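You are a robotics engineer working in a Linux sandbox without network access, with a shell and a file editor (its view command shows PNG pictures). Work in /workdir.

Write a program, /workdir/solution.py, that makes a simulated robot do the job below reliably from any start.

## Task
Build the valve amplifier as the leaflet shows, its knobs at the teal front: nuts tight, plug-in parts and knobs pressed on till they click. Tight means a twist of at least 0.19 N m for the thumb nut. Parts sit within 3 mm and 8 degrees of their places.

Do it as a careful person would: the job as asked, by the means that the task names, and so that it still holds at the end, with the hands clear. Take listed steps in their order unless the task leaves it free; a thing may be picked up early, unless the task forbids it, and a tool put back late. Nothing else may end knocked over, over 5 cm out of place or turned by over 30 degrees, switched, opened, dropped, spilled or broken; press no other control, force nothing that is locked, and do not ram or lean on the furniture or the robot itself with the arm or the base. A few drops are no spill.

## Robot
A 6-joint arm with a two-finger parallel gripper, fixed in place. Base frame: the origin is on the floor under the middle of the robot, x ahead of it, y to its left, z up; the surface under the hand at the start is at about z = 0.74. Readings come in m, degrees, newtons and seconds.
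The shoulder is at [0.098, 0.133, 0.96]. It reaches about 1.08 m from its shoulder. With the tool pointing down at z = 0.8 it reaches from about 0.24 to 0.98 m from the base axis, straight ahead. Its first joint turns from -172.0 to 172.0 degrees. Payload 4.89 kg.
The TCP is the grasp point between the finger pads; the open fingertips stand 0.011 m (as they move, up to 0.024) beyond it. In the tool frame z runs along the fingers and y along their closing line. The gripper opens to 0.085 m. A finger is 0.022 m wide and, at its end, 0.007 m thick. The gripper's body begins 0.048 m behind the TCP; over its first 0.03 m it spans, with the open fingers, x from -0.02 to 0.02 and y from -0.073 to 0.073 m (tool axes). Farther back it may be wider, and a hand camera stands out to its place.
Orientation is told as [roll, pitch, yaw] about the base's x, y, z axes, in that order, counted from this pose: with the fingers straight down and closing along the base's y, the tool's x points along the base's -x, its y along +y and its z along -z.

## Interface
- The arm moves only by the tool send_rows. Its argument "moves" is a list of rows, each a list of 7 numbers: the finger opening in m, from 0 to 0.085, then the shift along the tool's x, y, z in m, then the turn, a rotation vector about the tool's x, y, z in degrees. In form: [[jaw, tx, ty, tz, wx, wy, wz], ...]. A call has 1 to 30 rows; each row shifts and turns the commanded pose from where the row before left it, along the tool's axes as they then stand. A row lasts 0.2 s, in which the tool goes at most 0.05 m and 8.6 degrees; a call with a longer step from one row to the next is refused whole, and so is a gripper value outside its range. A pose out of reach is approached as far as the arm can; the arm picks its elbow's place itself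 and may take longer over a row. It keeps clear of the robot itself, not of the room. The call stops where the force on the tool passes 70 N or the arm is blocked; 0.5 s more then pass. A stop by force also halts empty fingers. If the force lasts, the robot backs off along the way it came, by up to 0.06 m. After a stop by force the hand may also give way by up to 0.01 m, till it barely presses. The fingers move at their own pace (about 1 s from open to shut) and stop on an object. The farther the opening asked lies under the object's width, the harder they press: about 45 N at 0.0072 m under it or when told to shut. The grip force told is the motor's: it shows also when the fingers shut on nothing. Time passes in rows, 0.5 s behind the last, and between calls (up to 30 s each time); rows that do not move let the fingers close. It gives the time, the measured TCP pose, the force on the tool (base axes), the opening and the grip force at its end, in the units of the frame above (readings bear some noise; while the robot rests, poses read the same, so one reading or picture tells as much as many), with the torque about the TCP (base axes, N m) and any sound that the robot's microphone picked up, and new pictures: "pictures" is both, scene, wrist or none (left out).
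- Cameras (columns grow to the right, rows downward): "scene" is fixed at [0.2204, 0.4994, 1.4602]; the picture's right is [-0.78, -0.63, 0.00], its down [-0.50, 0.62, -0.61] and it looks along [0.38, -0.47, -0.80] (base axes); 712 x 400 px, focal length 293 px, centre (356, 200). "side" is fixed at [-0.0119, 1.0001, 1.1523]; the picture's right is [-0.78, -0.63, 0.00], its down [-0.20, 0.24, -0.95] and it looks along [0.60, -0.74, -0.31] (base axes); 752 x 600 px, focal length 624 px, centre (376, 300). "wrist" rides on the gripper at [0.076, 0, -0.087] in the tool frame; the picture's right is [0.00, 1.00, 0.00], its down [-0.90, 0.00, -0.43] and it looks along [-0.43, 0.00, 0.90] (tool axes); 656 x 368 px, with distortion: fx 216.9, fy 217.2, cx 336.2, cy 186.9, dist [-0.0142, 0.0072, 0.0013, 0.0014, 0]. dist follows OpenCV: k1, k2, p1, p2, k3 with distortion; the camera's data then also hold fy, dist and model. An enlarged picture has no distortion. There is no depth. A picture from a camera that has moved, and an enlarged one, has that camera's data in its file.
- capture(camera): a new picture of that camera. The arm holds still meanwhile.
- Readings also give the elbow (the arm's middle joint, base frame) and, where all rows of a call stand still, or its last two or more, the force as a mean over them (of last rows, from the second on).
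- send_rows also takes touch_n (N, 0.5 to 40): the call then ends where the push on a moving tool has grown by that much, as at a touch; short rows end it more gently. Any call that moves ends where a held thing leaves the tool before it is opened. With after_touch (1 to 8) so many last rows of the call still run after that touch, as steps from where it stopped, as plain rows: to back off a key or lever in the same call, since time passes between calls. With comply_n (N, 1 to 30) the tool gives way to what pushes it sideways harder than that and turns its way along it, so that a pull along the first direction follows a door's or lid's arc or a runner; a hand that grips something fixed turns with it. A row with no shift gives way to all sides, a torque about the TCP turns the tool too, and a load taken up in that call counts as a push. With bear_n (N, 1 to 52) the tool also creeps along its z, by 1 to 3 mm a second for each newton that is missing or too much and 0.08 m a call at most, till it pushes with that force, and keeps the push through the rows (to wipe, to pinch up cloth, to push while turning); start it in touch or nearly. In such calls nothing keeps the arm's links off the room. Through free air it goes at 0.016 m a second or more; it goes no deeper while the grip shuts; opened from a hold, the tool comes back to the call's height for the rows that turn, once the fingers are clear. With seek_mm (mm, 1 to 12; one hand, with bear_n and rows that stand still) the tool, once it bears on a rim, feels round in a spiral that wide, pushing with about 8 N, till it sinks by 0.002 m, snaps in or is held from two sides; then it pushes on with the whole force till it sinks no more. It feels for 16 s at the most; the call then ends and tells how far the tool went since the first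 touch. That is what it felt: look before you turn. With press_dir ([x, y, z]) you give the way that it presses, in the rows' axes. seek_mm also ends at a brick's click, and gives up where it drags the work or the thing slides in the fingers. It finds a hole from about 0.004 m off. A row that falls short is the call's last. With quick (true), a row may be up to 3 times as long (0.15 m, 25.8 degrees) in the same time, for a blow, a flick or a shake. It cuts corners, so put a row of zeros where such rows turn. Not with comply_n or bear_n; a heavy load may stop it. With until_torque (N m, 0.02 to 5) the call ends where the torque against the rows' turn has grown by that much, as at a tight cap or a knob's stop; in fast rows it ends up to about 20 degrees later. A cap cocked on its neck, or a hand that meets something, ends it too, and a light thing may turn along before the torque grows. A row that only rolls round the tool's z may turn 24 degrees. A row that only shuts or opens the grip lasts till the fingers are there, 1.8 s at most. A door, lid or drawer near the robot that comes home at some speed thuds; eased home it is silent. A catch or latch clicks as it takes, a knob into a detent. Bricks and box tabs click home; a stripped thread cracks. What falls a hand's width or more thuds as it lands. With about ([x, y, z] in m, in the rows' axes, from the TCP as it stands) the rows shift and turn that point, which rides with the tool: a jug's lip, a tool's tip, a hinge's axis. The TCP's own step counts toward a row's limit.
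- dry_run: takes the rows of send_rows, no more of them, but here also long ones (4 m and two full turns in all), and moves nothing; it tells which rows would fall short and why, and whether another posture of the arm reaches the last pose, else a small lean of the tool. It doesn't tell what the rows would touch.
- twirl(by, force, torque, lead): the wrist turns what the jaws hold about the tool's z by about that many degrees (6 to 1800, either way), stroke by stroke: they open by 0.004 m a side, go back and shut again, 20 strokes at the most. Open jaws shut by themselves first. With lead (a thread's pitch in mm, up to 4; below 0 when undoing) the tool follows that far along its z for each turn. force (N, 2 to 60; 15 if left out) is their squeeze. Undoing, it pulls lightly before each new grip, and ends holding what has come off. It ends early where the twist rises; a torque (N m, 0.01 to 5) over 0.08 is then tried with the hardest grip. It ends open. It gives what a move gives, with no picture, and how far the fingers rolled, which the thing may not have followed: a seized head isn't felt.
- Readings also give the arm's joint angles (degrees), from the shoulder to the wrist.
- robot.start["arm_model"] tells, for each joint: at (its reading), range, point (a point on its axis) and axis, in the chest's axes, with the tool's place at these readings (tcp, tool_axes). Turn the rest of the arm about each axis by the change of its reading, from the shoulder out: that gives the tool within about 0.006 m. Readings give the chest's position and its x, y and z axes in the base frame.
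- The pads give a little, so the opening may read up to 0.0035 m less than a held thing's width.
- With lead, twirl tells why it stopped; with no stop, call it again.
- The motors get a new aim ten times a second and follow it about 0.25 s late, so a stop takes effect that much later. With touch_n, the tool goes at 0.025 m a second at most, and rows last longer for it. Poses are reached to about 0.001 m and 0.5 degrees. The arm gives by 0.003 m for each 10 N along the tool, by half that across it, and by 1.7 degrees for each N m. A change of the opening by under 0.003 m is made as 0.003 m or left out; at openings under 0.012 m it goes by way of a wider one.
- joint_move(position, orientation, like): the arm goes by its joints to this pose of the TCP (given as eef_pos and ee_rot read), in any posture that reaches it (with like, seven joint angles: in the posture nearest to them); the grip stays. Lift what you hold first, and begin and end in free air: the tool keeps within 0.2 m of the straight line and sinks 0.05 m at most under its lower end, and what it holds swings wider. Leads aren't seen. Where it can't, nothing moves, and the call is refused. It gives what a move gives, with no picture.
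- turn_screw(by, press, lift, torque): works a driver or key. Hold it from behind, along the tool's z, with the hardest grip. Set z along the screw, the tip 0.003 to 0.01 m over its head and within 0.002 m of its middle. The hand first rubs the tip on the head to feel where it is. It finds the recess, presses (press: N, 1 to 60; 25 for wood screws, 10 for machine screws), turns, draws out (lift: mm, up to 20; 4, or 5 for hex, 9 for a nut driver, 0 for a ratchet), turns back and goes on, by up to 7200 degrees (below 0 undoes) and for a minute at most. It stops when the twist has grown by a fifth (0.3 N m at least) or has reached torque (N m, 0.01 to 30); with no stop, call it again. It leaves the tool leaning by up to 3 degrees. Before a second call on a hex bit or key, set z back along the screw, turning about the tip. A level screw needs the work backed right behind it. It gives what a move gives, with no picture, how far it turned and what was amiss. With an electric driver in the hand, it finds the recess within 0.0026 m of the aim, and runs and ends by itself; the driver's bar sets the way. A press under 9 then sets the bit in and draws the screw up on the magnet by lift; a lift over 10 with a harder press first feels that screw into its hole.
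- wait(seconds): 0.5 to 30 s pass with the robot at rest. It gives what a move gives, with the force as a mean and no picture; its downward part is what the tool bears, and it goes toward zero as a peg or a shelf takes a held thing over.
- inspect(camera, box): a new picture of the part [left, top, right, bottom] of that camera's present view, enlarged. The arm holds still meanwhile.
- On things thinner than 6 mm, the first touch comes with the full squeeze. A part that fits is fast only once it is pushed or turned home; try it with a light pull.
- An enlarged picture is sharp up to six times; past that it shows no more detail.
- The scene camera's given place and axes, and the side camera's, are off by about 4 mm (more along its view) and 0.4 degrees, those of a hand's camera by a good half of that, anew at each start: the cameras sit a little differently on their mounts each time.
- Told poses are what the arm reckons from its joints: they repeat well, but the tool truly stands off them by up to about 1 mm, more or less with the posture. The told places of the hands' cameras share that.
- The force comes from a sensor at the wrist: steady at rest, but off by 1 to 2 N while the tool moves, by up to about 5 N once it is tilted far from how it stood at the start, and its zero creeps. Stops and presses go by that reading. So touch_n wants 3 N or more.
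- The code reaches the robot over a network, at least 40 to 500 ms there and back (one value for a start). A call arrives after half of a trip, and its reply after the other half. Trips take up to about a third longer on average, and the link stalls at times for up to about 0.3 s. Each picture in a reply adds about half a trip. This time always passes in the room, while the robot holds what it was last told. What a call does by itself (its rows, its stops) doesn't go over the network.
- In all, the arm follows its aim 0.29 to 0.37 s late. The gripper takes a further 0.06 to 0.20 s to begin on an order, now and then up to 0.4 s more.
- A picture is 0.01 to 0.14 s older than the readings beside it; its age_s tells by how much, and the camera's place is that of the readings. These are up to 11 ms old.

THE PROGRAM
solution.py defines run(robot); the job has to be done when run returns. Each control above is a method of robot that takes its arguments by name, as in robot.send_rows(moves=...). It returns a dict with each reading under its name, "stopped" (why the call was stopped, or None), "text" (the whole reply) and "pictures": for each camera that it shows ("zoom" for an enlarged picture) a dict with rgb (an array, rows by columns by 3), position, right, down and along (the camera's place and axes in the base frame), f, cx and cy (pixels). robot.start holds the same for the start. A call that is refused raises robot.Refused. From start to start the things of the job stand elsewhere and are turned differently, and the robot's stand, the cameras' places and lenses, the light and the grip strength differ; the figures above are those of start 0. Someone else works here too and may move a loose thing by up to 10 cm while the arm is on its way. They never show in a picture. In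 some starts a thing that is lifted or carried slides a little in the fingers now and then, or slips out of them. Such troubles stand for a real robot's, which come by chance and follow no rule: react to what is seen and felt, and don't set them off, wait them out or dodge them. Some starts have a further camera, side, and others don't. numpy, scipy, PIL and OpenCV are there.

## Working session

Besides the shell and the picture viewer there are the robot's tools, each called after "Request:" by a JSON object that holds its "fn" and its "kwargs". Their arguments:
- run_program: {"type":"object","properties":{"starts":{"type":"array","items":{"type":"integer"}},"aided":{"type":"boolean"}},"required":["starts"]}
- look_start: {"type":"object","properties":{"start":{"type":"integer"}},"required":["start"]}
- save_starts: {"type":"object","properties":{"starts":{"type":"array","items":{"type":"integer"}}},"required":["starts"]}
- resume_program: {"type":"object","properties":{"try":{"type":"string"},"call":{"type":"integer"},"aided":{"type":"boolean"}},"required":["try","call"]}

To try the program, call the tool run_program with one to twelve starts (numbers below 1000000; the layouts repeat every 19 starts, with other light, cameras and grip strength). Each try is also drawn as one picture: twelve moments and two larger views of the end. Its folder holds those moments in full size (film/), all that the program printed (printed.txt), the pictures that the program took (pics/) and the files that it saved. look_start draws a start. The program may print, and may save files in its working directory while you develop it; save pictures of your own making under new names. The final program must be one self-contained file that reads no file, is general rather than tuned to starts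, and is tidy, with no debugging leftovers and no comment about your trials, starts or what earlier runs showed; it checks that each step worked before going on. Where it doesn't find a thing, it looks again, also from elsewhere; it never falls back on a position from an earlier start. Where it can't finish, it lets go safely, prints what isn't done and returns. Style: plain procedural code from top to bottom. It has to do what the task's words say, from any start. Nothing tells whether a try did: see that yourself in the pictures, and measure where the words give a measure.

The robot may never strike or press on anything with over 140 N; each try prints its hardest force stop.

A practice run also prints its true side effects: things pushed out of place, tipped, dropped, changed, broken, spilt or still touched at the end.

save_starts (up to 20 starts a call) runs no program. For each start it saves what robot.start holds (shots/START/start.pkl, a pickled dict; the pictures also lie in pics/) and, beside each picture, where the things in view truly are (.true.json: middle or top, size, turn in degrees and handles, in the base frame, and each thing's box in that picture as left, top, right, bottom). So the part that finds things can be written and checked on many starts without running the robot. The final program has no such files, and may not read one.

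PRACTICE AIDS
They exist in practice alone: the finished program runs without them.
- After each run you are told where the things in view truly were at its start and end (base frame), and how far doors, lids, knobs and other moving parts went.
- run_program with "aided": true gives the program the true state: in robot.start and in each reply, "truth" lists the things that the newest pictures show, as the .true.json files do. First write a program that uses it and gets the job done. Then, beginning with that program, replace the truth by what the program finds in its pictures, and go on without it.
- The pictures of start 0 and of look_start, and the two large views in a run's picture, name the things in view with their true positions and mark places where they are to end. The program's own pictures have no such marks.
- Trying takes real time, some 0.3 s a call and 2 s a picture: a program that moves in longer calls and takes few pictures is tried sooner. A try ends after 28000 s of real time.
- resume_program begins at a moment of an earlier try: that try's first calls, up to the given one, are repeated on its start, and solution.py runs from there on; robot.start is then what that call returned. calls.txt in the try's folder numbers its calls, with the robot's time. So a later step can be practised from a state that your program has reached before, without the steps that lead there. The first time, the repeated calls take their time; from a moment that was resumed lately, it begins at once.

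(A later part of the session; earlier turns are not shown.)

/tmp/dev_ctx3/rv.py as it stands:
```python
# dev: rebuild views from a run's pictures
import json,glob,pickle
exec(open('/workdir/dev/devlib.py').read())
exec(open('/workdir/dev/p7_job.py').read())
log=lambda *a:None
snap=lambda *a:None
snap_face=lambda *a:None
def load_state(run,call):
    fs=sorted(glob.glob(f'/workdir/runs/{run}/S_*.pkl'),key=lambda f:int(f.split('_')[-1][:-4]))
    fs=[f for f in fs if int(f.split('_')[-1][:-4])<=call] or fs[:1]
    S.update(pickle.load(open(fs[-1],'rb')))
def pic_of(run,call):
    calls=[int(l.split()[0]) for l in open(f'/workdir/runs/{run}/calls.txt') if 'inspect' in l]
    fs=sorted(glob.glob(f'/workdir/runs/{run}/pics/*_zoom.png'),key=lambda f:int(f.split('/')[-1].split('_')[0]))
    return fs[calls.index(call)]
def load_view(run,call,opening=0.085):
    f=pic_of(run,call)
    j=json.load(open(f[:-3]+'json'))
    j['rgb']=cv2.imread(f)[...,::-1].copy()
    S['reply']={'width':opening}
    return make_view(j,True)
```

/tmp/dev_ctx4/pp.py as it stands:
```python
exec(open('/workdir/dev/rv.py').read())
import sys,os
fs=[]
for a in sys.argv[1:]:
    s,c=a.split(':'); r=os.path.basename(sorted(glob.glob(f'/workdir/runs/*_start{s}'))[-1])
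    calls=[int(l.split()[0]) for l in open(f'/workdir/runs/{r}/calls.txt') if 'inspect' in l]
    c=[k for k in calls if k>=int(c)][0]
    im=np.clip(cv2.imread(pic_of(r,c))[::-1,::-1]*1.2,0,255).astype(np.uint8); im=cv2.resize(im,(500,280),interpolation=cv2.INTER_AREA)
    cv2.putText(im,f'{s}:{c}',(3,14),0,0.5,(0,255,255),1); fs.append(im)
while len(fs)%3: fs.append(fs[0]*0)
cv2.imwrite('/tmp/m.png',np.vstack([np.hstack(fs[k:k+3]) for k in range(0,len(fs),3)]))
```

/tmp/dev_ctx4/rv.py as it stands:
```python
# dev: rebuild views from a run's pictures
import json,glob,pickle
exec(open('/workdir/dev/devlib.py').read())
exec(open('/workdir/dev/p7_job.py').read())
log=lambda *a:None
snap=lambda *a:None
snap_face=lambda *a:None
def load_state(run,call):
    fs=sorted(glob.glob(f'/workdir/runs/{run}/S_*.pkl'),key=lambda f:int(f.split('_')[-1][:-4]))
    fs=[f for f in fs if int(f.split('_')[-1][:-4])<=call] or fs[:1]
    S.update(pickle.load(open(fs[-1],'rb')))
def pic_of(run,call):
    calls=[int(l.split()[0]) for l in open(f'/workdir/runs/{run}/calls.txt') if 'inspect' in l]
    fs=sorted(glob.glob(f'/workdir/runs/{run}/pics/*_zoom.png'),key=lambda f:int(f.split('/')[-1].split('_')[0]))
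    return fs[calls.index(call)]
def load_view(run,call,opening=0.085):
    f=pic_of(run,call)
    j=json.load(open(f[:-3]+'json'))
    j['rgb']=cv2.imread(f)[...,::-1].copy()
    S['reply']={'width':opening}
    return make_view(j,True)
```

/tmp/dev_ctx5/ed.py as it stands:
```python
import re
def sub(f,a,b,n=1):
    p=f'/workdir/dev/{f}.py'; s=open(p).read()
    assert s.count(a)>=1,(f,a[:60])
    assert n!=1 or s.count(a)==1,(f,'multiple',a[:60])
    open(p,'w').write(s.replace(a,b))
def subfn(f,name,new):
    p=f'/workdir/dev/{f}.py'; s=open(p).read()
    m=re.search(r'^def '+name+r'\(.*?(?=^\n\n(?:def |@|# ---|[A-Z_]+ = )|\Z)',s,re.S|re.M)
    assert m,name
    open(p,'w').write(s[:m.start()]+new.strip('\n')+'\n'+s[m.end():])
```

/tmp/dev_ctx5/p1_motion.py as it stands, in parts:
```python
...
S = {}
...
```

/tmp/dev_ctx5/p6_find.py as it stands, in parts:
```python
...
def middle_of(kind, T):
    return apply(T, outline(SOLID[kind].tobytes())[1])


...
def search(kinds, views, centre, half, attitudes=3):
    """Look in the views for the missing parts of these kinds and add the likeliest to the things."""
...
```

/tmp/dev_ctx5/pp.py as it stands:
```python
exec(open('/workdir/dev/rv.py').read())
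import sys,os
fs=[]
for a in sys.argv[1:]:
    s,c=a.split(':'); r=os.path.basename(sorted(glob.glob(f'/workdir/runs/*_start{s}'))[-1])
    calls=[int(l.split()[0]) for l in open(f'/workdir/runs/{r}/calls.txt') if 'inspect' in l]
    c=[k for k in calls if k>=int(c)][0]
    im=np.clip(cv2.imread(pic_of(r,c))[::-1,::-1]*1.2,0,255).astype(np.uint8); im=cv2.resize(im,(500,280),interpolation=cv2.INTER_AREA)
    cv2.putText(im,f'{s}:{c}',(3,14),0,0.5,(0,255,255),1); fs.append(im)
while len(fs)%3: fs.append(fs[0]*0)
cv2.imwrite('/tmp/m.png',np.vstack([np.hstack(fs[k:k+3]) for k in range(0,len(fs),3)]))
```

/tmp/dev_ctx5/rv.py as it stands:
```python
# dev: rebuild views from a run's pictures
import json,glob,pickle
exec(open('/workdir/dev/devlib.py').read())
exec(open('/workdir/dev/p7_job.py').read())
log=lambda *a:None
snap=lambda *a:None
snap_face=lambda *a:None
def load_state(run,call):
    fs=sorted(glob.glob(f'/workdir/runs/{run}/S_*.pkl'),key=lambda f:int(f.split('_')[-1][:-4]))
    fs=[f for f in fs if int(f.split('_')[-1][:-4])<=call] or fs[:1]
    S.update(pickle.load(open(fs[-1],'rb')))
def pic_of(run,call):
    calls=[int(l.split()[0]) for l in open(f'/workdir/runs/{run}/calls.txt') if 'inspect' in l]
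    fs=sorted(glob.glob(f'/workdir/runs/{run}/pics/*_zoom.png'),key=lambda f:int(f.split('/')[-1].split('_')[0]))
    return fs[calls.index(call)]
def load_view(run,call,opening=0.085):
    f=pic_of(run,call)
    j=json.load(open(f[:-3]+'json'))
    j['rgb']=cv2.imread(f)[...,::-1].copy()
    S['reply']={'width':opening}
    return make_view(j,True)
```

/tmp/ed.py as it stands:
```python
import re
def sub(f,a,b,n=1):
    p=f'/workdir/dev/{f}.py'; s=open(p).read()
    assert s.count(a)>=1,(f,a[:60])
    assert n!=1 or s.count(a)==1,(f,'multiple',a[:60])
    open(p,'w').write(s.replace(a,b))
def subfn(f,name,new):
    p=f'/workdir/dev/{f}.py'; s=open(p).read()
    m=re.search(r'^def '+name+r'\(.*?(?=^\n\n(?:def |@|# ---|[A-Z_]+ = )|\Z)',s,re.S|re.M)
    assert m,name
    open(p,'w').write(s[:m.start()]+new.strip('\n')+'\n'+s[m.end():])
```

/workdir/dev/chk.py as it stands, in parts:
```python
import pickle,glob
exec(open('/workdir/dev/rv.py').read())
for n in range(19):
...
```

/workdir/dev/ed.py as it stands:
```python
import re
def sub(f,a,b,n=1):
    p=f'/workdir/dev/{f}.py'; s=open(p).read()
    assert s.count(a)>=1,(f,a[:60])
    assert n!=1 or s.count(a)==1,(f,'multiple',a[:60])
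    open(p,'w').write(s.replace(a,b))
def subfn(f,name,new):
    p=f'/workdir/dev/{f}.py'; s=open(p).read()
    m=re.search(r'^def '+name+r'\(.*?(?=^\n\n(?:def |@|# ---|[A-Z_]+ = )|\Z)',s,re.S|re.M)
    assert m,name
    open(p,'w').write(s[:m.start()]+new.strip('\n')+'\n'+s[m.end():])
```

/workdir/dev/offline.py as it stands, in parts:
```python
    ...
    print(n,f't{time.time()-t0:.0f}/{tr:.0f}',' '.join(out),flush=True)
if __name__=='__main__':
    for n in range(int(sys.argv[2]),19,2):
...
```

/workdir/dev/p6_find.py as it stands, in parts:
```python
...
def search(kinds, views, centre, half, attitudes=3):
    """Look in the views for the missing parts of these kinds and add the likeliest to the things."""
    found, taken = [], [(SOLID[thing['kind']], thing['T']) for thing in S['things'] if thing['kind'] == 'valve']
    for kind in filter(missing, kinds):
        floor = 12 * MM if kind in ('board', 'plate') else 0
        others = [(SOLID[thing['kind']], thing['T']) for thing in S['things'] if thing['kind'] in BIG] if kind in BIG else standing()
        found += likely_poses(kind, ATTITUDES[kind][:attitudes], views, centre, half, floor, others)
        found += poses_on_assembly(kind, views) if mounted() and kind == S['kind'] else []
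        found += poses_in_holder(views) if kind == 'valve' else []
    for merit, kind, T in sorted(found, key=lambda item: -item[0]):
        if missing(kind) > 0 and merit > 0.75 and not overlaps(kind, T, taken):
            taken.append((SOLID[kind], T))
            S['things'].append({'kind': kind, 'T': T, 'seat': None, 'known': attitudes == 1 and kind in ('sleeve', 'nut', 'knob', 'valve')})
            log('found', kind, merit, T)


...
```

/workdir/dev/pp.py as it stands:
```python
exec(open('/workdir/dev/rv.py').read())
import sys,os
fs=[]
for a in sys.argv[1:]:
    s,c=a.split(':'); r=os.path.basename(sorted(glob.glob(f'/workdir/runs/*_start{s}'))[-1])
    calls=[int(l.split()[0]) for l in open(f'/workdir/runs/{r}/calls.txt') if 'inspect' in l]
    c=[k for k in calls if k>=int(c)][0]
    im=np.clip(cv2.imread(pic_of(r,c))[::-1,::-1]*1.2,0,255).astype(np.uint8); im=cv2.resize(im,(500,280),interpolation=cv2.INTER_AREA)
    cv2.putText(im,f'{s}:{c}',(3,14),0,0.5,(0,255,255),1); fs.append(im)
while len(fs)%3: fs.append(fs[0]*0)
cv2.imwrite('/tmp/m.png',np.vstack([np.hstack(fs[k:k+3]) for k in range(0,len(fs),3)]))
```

View /tmp/m.png

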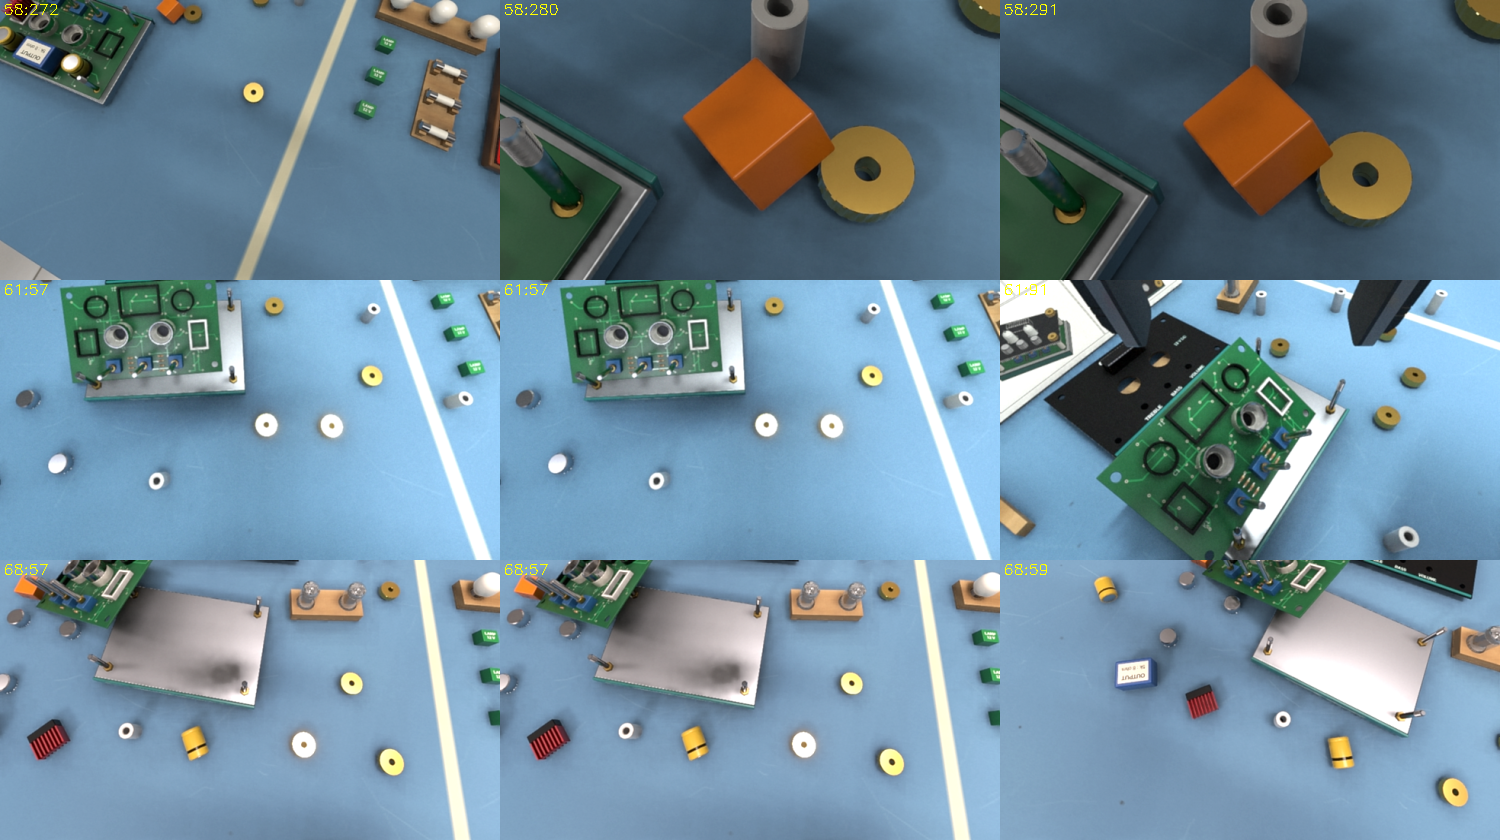

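```bash
cd /workdir; python3 dev/pp.py 71:481 71:483 71:476 72:592 72:586 63:742 63:760 63:790 63:820; show(){ awk -v a=$2 -v b=$3 '{c=substr($2,2)+0} c>=a && c<=b' runs/031_start$1/log.txt | cut -c1-200 | grep -v 'on assembly'; }; show 63 729 900 | grep -v 'shut\|held\|lower' | head -40
```

```text
  2077 c729 INJECTED knob <35.9 -39.4 120.6|-0.0 0.0 -94.2>
  2081 c731 trouble the knob slipped out of the fingers
  2093 c740 found knob 1.49 <630.9 568.8 757.7|-180.0 -0.0 0.0>
  2093 c740   truth [-0.12 0.82 1.47] {'centre': [0.631, 0.568, 0.748], 'size': [0.021, 0.021, 0.016], 'yaw': -134.0, 'tilt': 180, 'foot_top_z': [0.74, 0.756]}
  2102 c744 confirm knob 0.66 0.88 [0.47 -0.48 0.0000]
  2102 c744 plan knob False <0.0 0.0 -11.5|0.0 0.0 0.0> <349.9 461.4 757.7|90.0 -155.9 -0.0>
  2107 c746 confirm knob 0.93 0.93 [-1.18 -0.44 0.0000]
  2135 c759 confirm knob 0.66 0.85 [-0.84 0.16 0.0000]
  2135 c759 plan knob False <-14.9 0.0 -12.2|54.1 0.0 171.7> <565.6 320.3 751.7|116.4 20.5 -116.4>
  2145 c762 confirm knob 0.91 0.62 [0.44 -1.08 0.0000]
  2178 c776 confirm knob 0.51 0.91 [-13.94 -8.49 -0.0000]
  2178 c776 plan knob False <-14.9 0.0 28.7|0.0 145.0 0.0> <557.9 317.4 741.2|0.0 0.0 40.0>
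  2185 c778 confirm knob 0.70 0.86 [1.13 0.23 0.0000]
  2212 c791 confirm knob 0.67 0.88 [0.10 1.19 16.50]
  2212 c791 plan knob False <-16.9 0.0 -10.9|68.9 0.0 166.3> <565.6 320.3 751.7|116.4 20.5 -116.4>
  2217 c793 confirm knob 0.94 0.44 [0.96 0.63 0.0000]
  2245 c806 confirm knob 0.58 0.93 [-15.46 -4.53 -0.0000]
  2245 c806 plan knob False <-14.9 0.0 28.7|0.0 145.0 0.0> <605.9 269.4 741.2|0.0 0.0 20.0>
  2252 c808 confirm knob 0.68 0.85 [1.58 0.22 -0.0000]
  2278 c821 confirm knob 0.65 0.86 [0.21 1.23 16.50]
  2278 c821 plan knob False <-16.9 0.0 -10.9|68.9 0.0 166.3> <565.6 320.3 751.7|116.4 20.5 -116.4>
  2284 c823 confirm knob 0.92 0.45 [1.88 0.08 0.0000]
  2312 c836 confirm knob 0.59 0.92 [-15.53 -4.70 -0.0000]
  2312 c836 plan knob False <-16.9 0.0 27.4|0.0 135.0 0.0> <557.9 317.4 741.2|0.0 0.0 40.0>
  2318 c838 confirm knob 0.75 0.94 [0.30 -0.12 -0.0000]
  2346 c851 confirm knob 0.49 0.85 [0.52 0.68 16.50]
  2346 c851 trouble the knob is not where it was
  2359 c860 found knob 1.34 <558.4 317.9 757.7|180.0 -0.0 -0.0>
  2359 c860   truth [0.40 0.88 1.47] {'centre': [0.558, 0.317, 0.748], 'size': [0.021, 0.021, 0.016], 'yaw': -73.0, 'tilt': 180, 'foot_top_z': [0.74, 0.756]}
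  2368 c864 confirm knob 0.68 0.87 [-0.28 0.10 0.0000]
  2368 c864 plan knob False <-16.9 0.0 -10.9|68.9 0.0 166.3> <549.6 256.3 751.7|116.4 20.5 -116.4>
  2374 c866 confirm knob 0.90 0.44 [1.47 0.04 0.0000]
  2402 c879 confirm knob 0.71 0.93 [-0.77 -0.24 -0.0000]
  2402 c879 plan knob False <-17.3 0.0 8.2|127.3 0.0 127.3> <658.0 388.6 751.7|90.7 52.4 -90.7>
  2407 c881 confirm knob 0.78 0.80 [0.07 -0.10 -0.0000]
  2432 c894 confirm knob 0.78 0.91 [-0.33 0.58 -0.0000]
  2432 c894 plan knob False <-18.2 0.0 25.4|159.7 0.0 83.1> <349.9 525.4 741.2|0.0 0.0 -80.0>
  2437 c896 confirm knob 0.88 0.36 [0.07 -0.0144 -0.0000]
```

View /tmp/m.png

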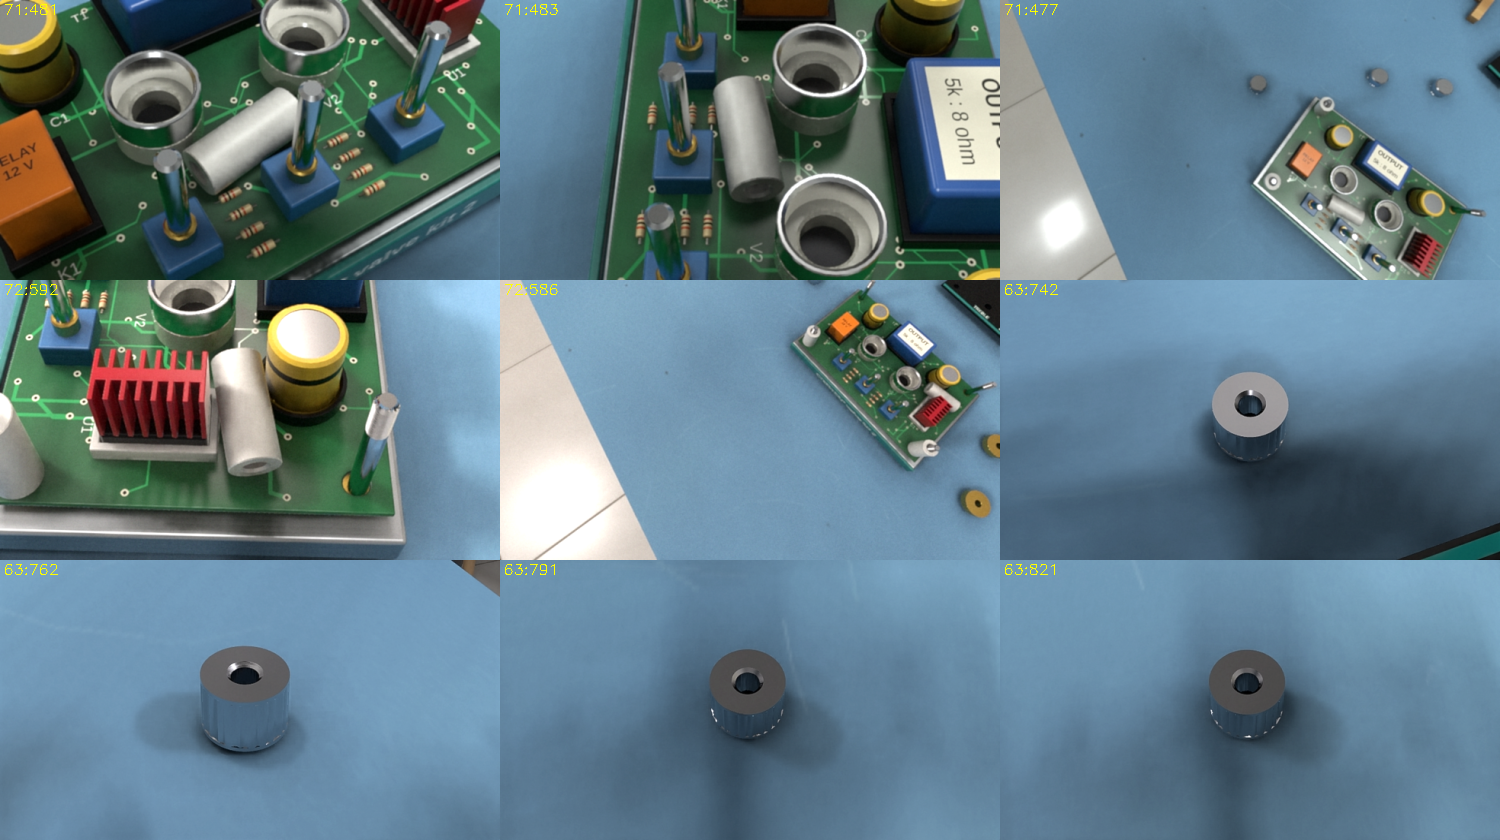

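```bash
cd /workdir; show(){ awk -v a=$2 -v b=$3 '{c=substr($2,2)+0} c>=a && c<=b' runs/031_start$1/log.txt | cut -c1-170 | grep  'found\|truth\|trouble\|INJ\|confirm' | sed "s/'size.*'yaw/'yaw/"; }; echo 70; show 70 160 260; echo 71; show 71 92 120; echo 72; show 72 106 160; echo 75; show 75 100 200;  python3 dev/pp.py 71:104 71:118 72:118 72:131 75:112 75:170 74:593 74:586 69:536
```

```text
70
   328 c163 confirm capacitor 0.37 0.36 [3.79 6.53 28.17]
   328 c163 trouble the capacitor is not where it was
   372 c194 found capacitor 0.81 <513.1 -590.1 775.9|126.6 3.3 -124.9>
   372 c194   truth [13.82 38.18 -4.37] {'centre': [0.485, -0.629, 0.78], 'yaw': -39.0, 'tilt': 0, 'foot_top_z': [0.765, 0.794]}
   382 c198 confirm capacitor 0.35 0.13 [-28.08 -1.62 -6.92]
   382 c198 trouble the capacitor is not where it was
   468 c255 found plate 1.31 <412.9 -777.4 756.5|0.5 -0.3 -13.7>
   468 c255   truth [-0.14 0.56 -0.0146] {'centre': [0.413, -0.778, 0.764], 'yaw': -14.0, 'tilt': 0, 'foot_top_z': [0.754, 0.775]}
   468 c255 found holder 1.11 <229.0 -771.0 739.7|-0.0 -0.0 1.1>
   468 c255 found sleeve 1.35 <269.0 -541.5 739.7|-0.0 0.0 -0.0>
   468 c255   truth [0.04 0.49 -0.28] {'centre': [0.269, -0.542, 0.757], 'yaw': -29.0, 'tilt': 0, 'foot_top_z': [0.74, 0.774]}
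   468 c255 found nut 1.35 <410.3 -478.3 739.7|-0.0 0.0 -0.0>
   468 c255 found relay 1.34 <501.2 -417.2 749.7|-19.6 88.4 19.6>
   468 c255   truth [-0.0048 0.31 -0.28] {'centre': [0.513, -0.412, 0.75], 'yaw': -154.0, 'tilt': 90, 'foot_top_z': [0.74, 0.76]}
   468 c255 found regulator 1.30 <685.3 -370.6 747.7|-102.6 39.7 102.6>
   468 c255   truth [0.59 0.15 -0.28] {'centre': [0.674, -0.361, 0.748], 'yaw': 137.0, 'tilt': 90, 'foot_top_z': [0.74, 0.756]}
   468 c255 found nut 1.30 <250.0 -499.3 753.3|-180.0 -0.0 0.0>
   468 c255 found sleeve 1.29 <391.5 -426.2 739.7|0.0 0.0 -0.0>
   468 c255   truth [0.52 0.81 -0.28] {'centre': [0.391, -0.427, 0.757], 'yaw': 161.0, 'tilt': 0, 'foot_top_z': [0.74, 0.774]}
   468 c255 found sleeve 1.28 <201.5 -843.0 739.7|0.0 0.0 -0.0>
   468 c255   truth [0.45 0.96 -0.28] {'centre': [0.201, -0.844, 0.757], 'yaw': 82.0, 'tilt': 0, 'foot_top_z': [0.74, 0.774]}
   468 c255 found sleeve 1.28 <277.7 -835.8 739.7|-0.0 -0.0 -0.0>
   468 c255   truth [0.66 0.19 -0.28] {'centre': [0.277, -0.836, 0.757], 'yaw': -50.0, 'tilt': 0, 'foot_top_z': [0.74, 0.774]}
   468 c255 found nut 1.26 <170.0 -508.3 739.7|-0.0 0.0 0.0>
   468 c255 found nut 1.26 <263.9 -657.1 739.7|0.0 0.0 0.0>
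   468 c255 found knob 1.24 <620.8 -646.0 739.7|0.0 0.0 0.0>
   468 c255   truth [-0.18 0.99 -0.03] {'centre': [0.621, -0.647, 0.748], 'yaw': -173.0, 'tilt': 0, 'foot_top_z': [0.74, 0.756]}
   468 c255 found knob 1.22 <649.5 -568.3 739.7|-0.0 -0.0 0.0>
   468 c255   truth [28.52 78.68 -0.03] {'centre': [0.621, -0.647, 0.748], 'yaw': -173.0, 'tilt': 0, 'foot_top_z': [0.74, 0.756]}
   468 c255 found transformer 1.17 <804.1 -564.0 739.7|0.0 -0.0 124.8>
   468 c255   truth [0.12 0.0016 -0.28] {'centre': [0.804, -0.564, 0.754], 'yaw': 125.0, 'tilt': 0, 'foot_top_z': [0.74, 0.768]}
   468 c255 found knob 1.16 <511.4 -470.5 739.7|0.0 0.0 0.0>
   468 c255   truth [0.40 0.50 -0.03] {'centre': [0.511, -0.471, 0.748], 'yaw': 173.0, 'tilt': 0, 'foot_top_z': [0.74, 0.756]}
   468 c255 found valve 1.12 <202.0 -771.5 744.7|-0.0 -0.0 1.1>
   468 c255   truth [0.14 0.49 -0.28] {'centre': [0.202, -0.772, 0.779], 'yaw': -179.0, 'tilt': 0, 'foot_top_z': [0.745, 0.813]}
   468 c255 found valve 1.00 <256.0 -770.5 744.7|-0.0 -0.0 1.1>
   468 c255   truth [0.13 0.48 -0.28] {'centre': [0.256, -0.771, 0.779], 'yaw': -179.0, 'tilt': 0, 'foot_top_z': [0.745, 0.813]}
   468 c255 found capacitor 0.78 <386.2 -633.9 793.8|-1.5 -0.5 -176.4>
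   468 c255   truth [-98.68 -4.83 28.10] {'centre': [0.485, -0.629, 0.78], 'yaw': -39.0, 'tilt': 0, 'foot_top_z': [0.765, 0.794]}
   494 c259 confirm capacitor 0.29 0.26 [1.42 1.87 2.74]
   494 c259 trouble the capacitor is not where it was
71
   198 c92 INJECTED capacitor <-37.9 -173.4 22.9|0.0 0.0 162.3>
   205 c94 trouble the capacitor slipped out of the fingers
   217 c103 found capacitor 0.95 <530.5 -532.2 765.1|-0.2 0.9 -0.0>
   217 c103   truth [-35.20 -205.17 25.31] {'centre': [0.566, -0.327, 0.754], 'yaw': 128.0, 'tilt': 0, 'foot_top_z': [0.74, 0.769]}
   225 c107 confirm capacitor 0.42 0.38 [3.20 -4.54 28.90]
   225 c107 trouble the capacitor is not where it was
   237 c116 found capacitor 0.83 <566.8 -326.7 740.0|0.0 -0.0 -0.0>
   237 c116   truth [0.94 0.31 0.22] {'centre': [0.566, -0.327, 0.754], 'yaw': 128.0, 'tilt': 0, 'foot_top_z': [0.74, 0.769]}
   241 c118 confirm capacitor 0.80 0.24 [-0.20 -0.10 0.0000]
   244 c120 confirm capacitor 0.73 0.31 [-0.27 0.14 0.0000]
72
   221 c106 INJECTED capacitor <-49.4 32.9 77.1|0.0 0.0 86.1>
   225 c108 trouble the capacitor slipped out of the fingers
   237 c117 found capacitor 0.79 <606.9 395.0 791.0|-179.4 -0.0 -2.6>
   237 c117   truth [66.38 -181.82 22.74] {'centre': [0.541, 0.577, 0.754], 'yaw': 85.0, 'tilt': 0, 'foot_top_z': [0.74, 0.769]}
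   245 c121 confirm capacitor 0.48 0.34 [-4.44 6.67 -28.52]
   245 c121 trouble the capacitor is not where it was
   256 c130 found capacitor 0.78 <602.6 495.3 767.2|0.5 -0.6 -86.3>
   256 c130   truth [61.48 -81.75 27.49] {'centre': [0.541, 0.577, 0.754], 'yaw': 85.0, 'tilt': 0, 'foot_top_z': [0.74, 0.769]}
   264 c134 confirm capacitor 0.39 0.33 [-0.38 0.95 28.12]
   264 c134 trouble the capacitor is not where it was
75
   242 c100 INJECTED capacitor <187.9 -163.8 26.2|-0.0 -0.0 -177.6>
   245 c102 trouble the capacitor slipped out of the fingers
   260 c111 found capacitor 0.91 <660.1 317.1 775.2|70.2 69.0 -69.9>
   260 c111   truth [205.83 -117.18 -15.99] {'centre': [0.454, 0.42, 0.791], 'yaw': 169.0, 'tilt': 90, 'foot_top_z': [0.78, 0.803]}
   269 c115 confirm capacitor 0.40 0.07 [1.90 -27.88 -3.31]
   269 c115 trouble the capacitor is not where it was
   329 c150 found capacitor 0.97 <423.0 482.8 740.3|0.0 -0.0 -0.0>
   329 c150   truth [0.08 -0.18 0.55] {'centre': [0.423, 0.483, 0.754], 'yaw': -111.0, 'tilt': 0, 'foot_top_z': [0.74, 0.769]}
   336 c152 confirm capacitor 0.91 0.27 [-0.51 -0.11 0.0000]
   340 c154 confirm capacitor 0.93 0.39 [0.11 0.26 0.0000]
   351 c160 trouble the capacitor slipped out of the fingers
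   365 c169 found capacitor 0.82 <531.8 273.0 776.1|24.1 88.1 -24.0>
   365 c169   truth [121.04 -217.30 21.93] {'centre': [0.423, 0.483, 0.754], 'yaw': -110.0, 'tilt': 0, 'foot_top_z': [0.74, 0.769]}
   374 c173 confirm capacitor 0.42 0.32 [29.82 -21.70 0.65]
   374 c173 trouble the capacitor is not where it was
   388 c182 found capacitor 0.77 <646.8 257.4 791.6|-178.6 -0.1 0.8>
   388 c182   truth [223.81 -225.25 23.31] {'centre': [0.423, 0.483, 0.754], 'yaw': -110.0, 'tilt': 0, 'foot_top_z': [0.74, 0.769]}
   398 c186 confirm capacitor 0.45 0.30 [-1.82 4.26 0.54]
   398 c186 trouble the capacitor is not where it was
```

View /tmp/m.png

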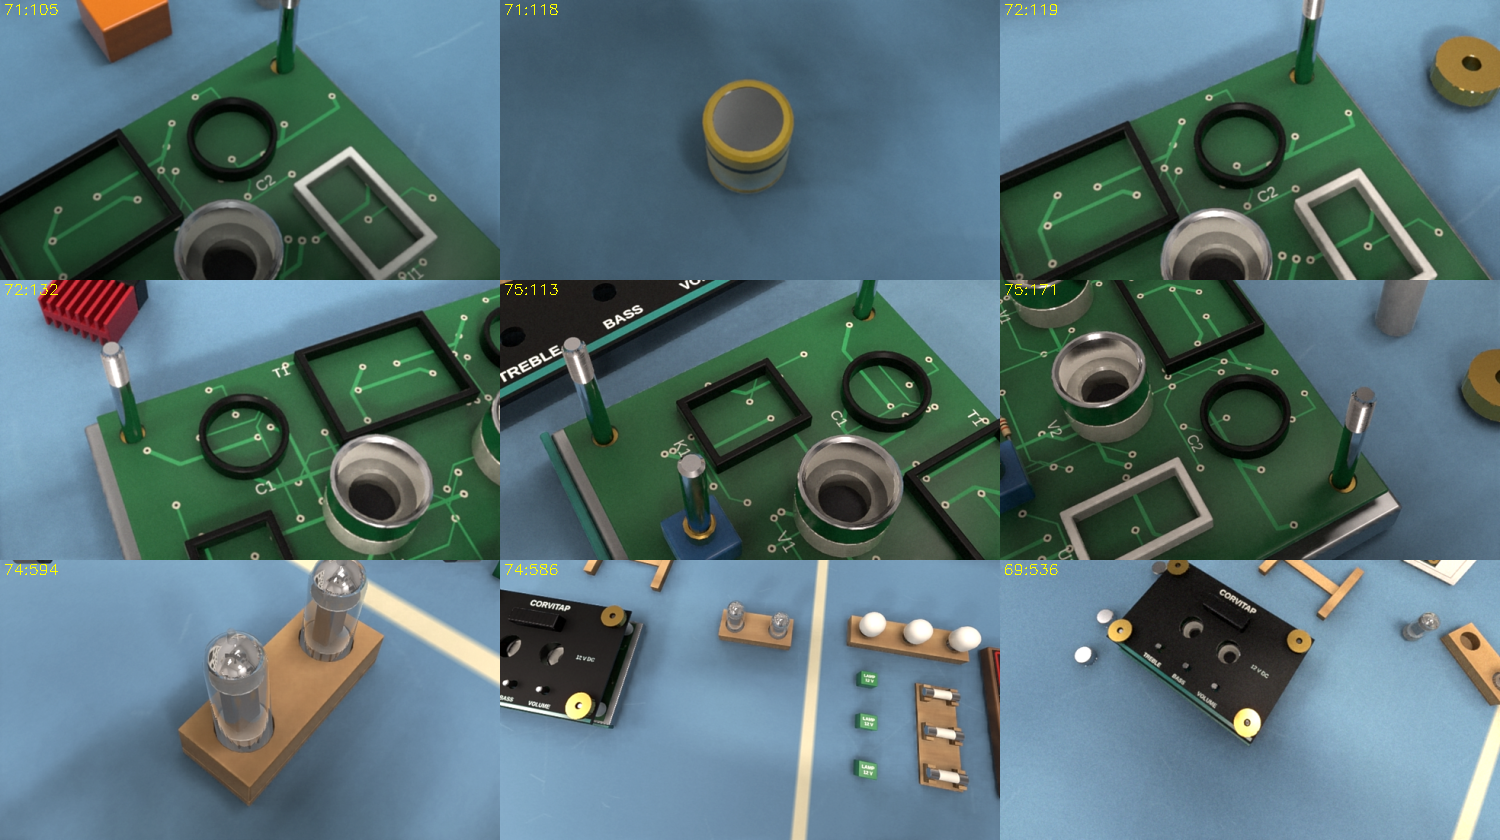

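```bash
cd /workdir; cat dev/devlib.py | head -30; cat > dev/bench.py <<'E'
# dev: replay the local search after each recorded drop
exec(open('/workdir/dev/rv.py').read())
import sys,re,time,os
def events(pattern):
    for r in sorted(glob.glob(f'/workdir/runs/{pattern}')):
        if not os.path.exists(r+'/log.txt'): continue
        L=open(r+'/log.txt').read().splitlines(); run=os.path.basename(r)
        ins=[int(l.split()[0]) for l in open(r+'/calls.txt') if 'inspect' in l]
        for i,l in enumerate(L):
            if 'trouble' in l and 'slipped' in l:
                c=int(l.split()[1][1:]); kind=l.split()[4]
                end=[int(m.split()[1][1:]) for m in L[i+1:] if m.split()[2] in('found','on','trouble')][0]
                truth=None
                for m in L[i+1:]:
                    v=m.split()
                    if v[2] in('INJECTED',) or 'slipped' in m: break
                    if v[2]=='truth' and last==kind:
                        d=np.array([float(x) for x in re.findall(r'[-\d.]+',m.split('truth')[1].split(']')[0])])
                        if np.linalg.norm(d)<8: truth=eval(m[m.index('{'):]);break
                    if v[2]=='found': last=v[3]; pos=np.array([float(x) for x in m.split('<')[1].split('|')[0].split()])
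                    if v[2]=='found' and kind=='nut' and last==kind: truth={'centre':pos/1000+(0,0,.006),'tilt':None};break
                yield run,c,kind,[k for k in ins if c<k<=end][:4],truth
KNOWN={('031_start69',531):(.716,.2,.774)}
if __name__=='__main__':
    for n,(run,c,kind,calls,truth) in enumerate(events(sys.argv[1])):
        if n%2!=int(sys.argv[2]) or (len(sys.argv)>3 and kind not in sys.argv[3:]): continue
        S.clear(); load_state(run,c); views=[load_view(run,k) for k in calls]
        centre=KNOWN.get((run,c),truth and truth['centre'])
        point=S['lost'].pop(kind); got=[]
        log=lambda *a: got.append(a) if a[0]=='ranked' else None
        t=time.time(); search([kind],views,point,0.3)
        f=got[0][1]
        err=lambda T: np.linalg.norm(middle_of(kind,T)-centre)*1000 if centre is not None else -1
        good=[m for m,k,T in f if 0<=err(T)<9]; bad=[m for m,k,T in f if not 0<=err(T)<20]
        print(run[-2:],c,kind[:5],len(views),'tilt',truth and truth['tilt'],'true %.2f'%max(good,default=0),'false %.2f'%max(bad,default=0),'best err %.0f tilt %.0f'%(err(f[0][2]),np.degrees(np.arccos(np.clip(f[0][2][2,2],-1,1)))) if f else '','t%.0f'%(time.time()-t),flush=True)
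E
python3 - <<'E'
exec(open('/workdir/dev/ed.py').read())
sub('p6_find',"""    for merit, kind, T in sorted(found, key=lambda item: -item[0]):
        if missing""","""    log('ranked', sorted(found, key=lambda item: -item[0])) if 'robot' not in S else None
    for merit, kind, T in sorted(found, key=lambda item: -item[0]):
        if missing""")
E
export OMP_NUM_THREADS=1; (python3 dev/bench.py '031*' 0 > /tmp/b0 2>&1 & python3 dev/bench.py '031*' 1 > /tmp/b1 2>&1; wait); cat /tmp/b0 /tmp/b1 | sort -k3,3 -k1,1n
```

```text
import pickle, time, os
exec(open('/workdir/dev/p1_motion.py').read())
def begin(robot):
    S['robot']=robot; learn_arm(robot.start); note(robot.start); S['jaw']=OPEN
def proj0(c,P):
    P=np.atleast_2d(P)-c['position']; z=P@c['along']
    return np.c_[c['cx']+c['f']*(P@c['right'])/z,c['cy']+c['f']*(P@c['down'])/z],z
def zoom0(P,hw):
    C=S['tool']@S['mount']; c=dict(S['robot'].start['pictures']['wrist'],position=C[:3,3],right=C[:3,0],down=C[:3,1],along=C[:3,2])
    (uv,),(d,)=proj0(c,P); w=max(55,hw*c['f']/d); h=w*368/656
    return S['robot'].inspect(camera='wrist',box=[int(max(0,uv[0]-w)),int(max(0,uv[1]-h)),int(min(656,uv[0]+w)),int(min(368,uv[1]+h))])['pictures']['zoom']
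for _f in ('p2_shapes','p3_fit','p4_parts','p5_plan','p6_find'): exec(open(f'/workdir/dev/{_f}.py').read())
np.set_printoptions(precision=3,suppress=True,linewidth=200)
def draw(view,items,k=2,others=(),gain=1.3):
    im=cv2.resize(np.clip(view['rgb'][...,::-1]*gain,0,255).astype(np.uint8),None,fx=k,fy=k,interpolation=cv2.INTER_CUBIC)
    for shape,T in items:
        p,w=visible_edges(shape,T,view,others)
        if len(p)==0: continue
        n,o,s=find_edges(view,apply(T,p),w@T[:3,:3].T,1.0)
        for (u,v),oo,ss in zip(project(view,apply(T,p))[0],o,s):
            cv2.circle(im,(int(((u+.5)*k-.5)*16),int(((v+.5)*k-.5)*16)),16,(0,255,255) if abs(oo)<1.3 and ss>.5 else (255,0,255),-1,cv2.LINE_AA,4)
    return im
def refine_prism(shape,i,T,views,free,reach=(4,3,2,1.5,1,1,1)):
    """dev: fit the free columns of prism i"""
    shape=shape.copy()
    for r in reach:
        A=[];b=[];W=[]
        for v in views:
            eye=apply(inv(T),camera_of(v)[:3,3])
            p,w=edges(shape[i:i+1],0.001,eye)
                                      ~~~~~~~~~^^^^^^^^^^^^^^^^^^^^^
                                      ~~~~~~~~~^^^^^^^^^^^^^^^^^^^^^
                                    ~~~~^^^^^^^^^^^^^^^^
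                                    ~~~~^^^^^^^^^^^^^^^^
FileNotFoundError: [Errno 2] No such file or directory: '/workdir/runs/031_start67/calls.txt'
FileNotFoundError: [Errno 2] No such file or directory: '/workdir/runs/031_start67/calls.txt'
61 54 board 4 tilt None true 0.00 false 0.66 best err -1 tilt 1 t1
58 79 capac 4 tilt 90 true 1.42 false 0.87 best err 1 tilt 90 t1
    for n,(run,c,kind,calls,truth) in enumerate(events(sys.argv[1])):
    for n,(run,c,kind,calls,truth) in enumerate(events(sys.argv[1])):
63 731 knob 4 tilt 180 true 1.49 false 0.68 best err 2 tilt 180 t1
    ins=[int(l.split()[0]) for l in open(r+'/calls.txt') if 'inspect' in l]
    ins=[int(l.split()[0]) for l in open(r+'/calls.txt') if 'inspect' in l]
  File "/workdir/dev/bench.py", line 25, in <module>
  File "/workdir/dev/bench.py", line 25, in <module>
  File "/workdir/dev/bench.py", line 8, in events
  File "/workdir/dev/bench.py", line 8, in events
Traceback (most recent call last):
Traceback (most recent call last):
58 212 regul 4 tilt 90 true 1.33 false 0.49 best err 3 tilt 90 t1
58 269 relay 4 tilt 79 true 1.01 false 0.58 best err 6 tilt 90 t1
63 296 sleev 2 tilt 90 true 1.36 false 0.92 best err 2 tilt 90 t1
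63 325 sleev 4 tilt 0 true 1.42 false 1.07 best err 1 tilt 0 t1
63 576 valve 4 tilt 90 true 1.17 false 1.12 best err 2 tilt 90 t1
```

```bash
cd /workdir; sed -i "s|if not os.path.exists(r+'/log.txt'): continue|if not os.path.exists(r+'/log.txt') or not os.path.exists(r+'/calls.txt'): continue|" dev/bench.py
cat > dev/b.sh <<'E'
export OMP_NUM_THREADS=1; P=$1; shift; (python3 /workdir/dev/bench.py "$P" 0 $@ > /tmp/b0 2>&1 & python3 /workdir/dev/bench.py "$P" 1 $@ > /tmp/b1 2>&1; wait); cat /tmp/b0 /tmp/b1 | sort -s -k3,3
E
sh dev/b.sh '031*'; python3 dev/pp.py 63:578 63:587 63:589  70:128 70:130 70:132 70:134 70:273 75:892
```

```text
68 54 board 4 tilt None true 0.00 false 0.54 best err -1 tilt 2 t2
73 53 board 2 tilt 1 true 1.16 false 0.64 best err 2 tilt 1 t1
75 56 board 4 tilt 0 true 1.24 false 0.71 best err 1 tilt 0 t1
61 54 board 4 tilt None true 0.00 false 0.66 best err -1 tilt 1 t1
58 79 capac 4 tilt 90 true 1.42 false 0.87 best err 1 tilt 90 t1
70 126 capac 4 tilt 0 true 0.00 false 0.63 best err 293 tilt 91 t1
71 94 capac 4 tilt 0 true 0.00 false 0.95 best err 210 tilt 1 t1
72 108 capac 4 tilt 0 true 0.00 false 0.79 best err 195 tilt 178 t1
75 160 capac 4 tilt 0 true 0.00 false 0.82 best err 250 tilt 90 t1
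71 173 capac 4 tilt 99 true 1.07 false 0.61 best err 2 tilt 92 t1
73 173 capac 4 tilt 90 true 1.45 false 0.79 best err 2 tilt 90 t1
75 102 capac 4 tilt 0 true 0.00 false 0.91 best err 298 tilt 90 t1
63 731 knob 4 tilt 180 true 1.49 false 0.68 best err 2 tilt 180 t1
74 679 knob 4 tilt 0 true 1.11 false 0.73 best err 1 tilt 179 t1
69 439 nut 4 tilt None true 1.41 false 0.76 best err 1 tilt 0 t1
74 439 nut 4 tilt None true 1.45 false 0.95 best err 1 tilt 0 t1
75 599 nut 4 tilt None true 1.44 false 1.01 best err 1 tilt 0 t1
75 774 nut 4 tilt None true 0.00 false 1.04 best err 9 tilt 90 t1
74 382 nut 4 tilt None true 0.00 false 0.74 best err 13 tilt 180 t1
74 533 nut 4 tilt None true 1.13 false 0.78 best err 1 tilt 0 t1
75 660 nut 4 tilt None true 1.04 false 0.97 best err 13 tilt 180 t1
74 206 regul 4 tilt 0 true 1.29 false 1.14 best err 1 tilt 0 t2
58 212 regul 4 tilt 90 true 1.33 false 0.49 best err 3 tilt 90 t1
69 180 regul 4 tilt 90 true 1.37 false 0.77 best err 1 tilt 90 t2
70 378 regul 4 tilt 90 true 1.43 false 0.74 best err 0 tilt 90 t1
58 269 relay 4 tilt 79 true 1.01 false 0.58 best err 6 tilt 90 t1
71 298 relay 4 tilt 90 true 1.26 false 0.45 best err 1 tilt 90 t1
63 296 sleev 2 tilt 90 true 1.36 false 0.92 best err 2 tilt 90 t1
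70 491 sleev 4 tilt 90 true 1.47 false 0.88 best err 0 tilt 90 t1
71 390 sleev 4 tilt 0 true 1.39 false 1.01 best err 1 tilt 0 t1
73 318 sleev 4 tilt 0 true 1.14 false 0.90 best err 2 tilt 0 t1
63 325 sleev 4 tilt 0 true 1.42 false 1.07 best err 1 tilt 0 t1
70 538 sleev 4 tilt 0 true 1.33 false 0.86 best err 1 tilt 0 t1
71 353 sleev 4 tilt 90 true 1.05 false 0.76 best err 1 tilt 89 t1
71 427 sleev 4 tilt 90 true 1.42 false 1.26 best err 1 tilt 90 t1
72 572 sleev 2 tilt 97 true 0.87 false 0.87 best err 132 tilt 1 t1
73 378 sleev 3 tilt 0 true 1.17 false 1.14 best err 2 tilt 0 t1
75 452 sleev 4 tilt 90 true 1.48 false 0.80 best err 1 tilt 90 t1
63 576 valve 4 tilt 90 true 1.17 false 1.12 best err 2 tilt 90 t1
74 583 valve 4 tilt 0 true 1.05 false 1.15 best err 56 tilt 0 t1
69 531 valve 4 tilt None true 0.76 false 0.90 best err 269 tilt 1 t1
75 887 valve 4 tilt 0 true 1.01 false 0.92 best err 0 tilt 0 t1
```

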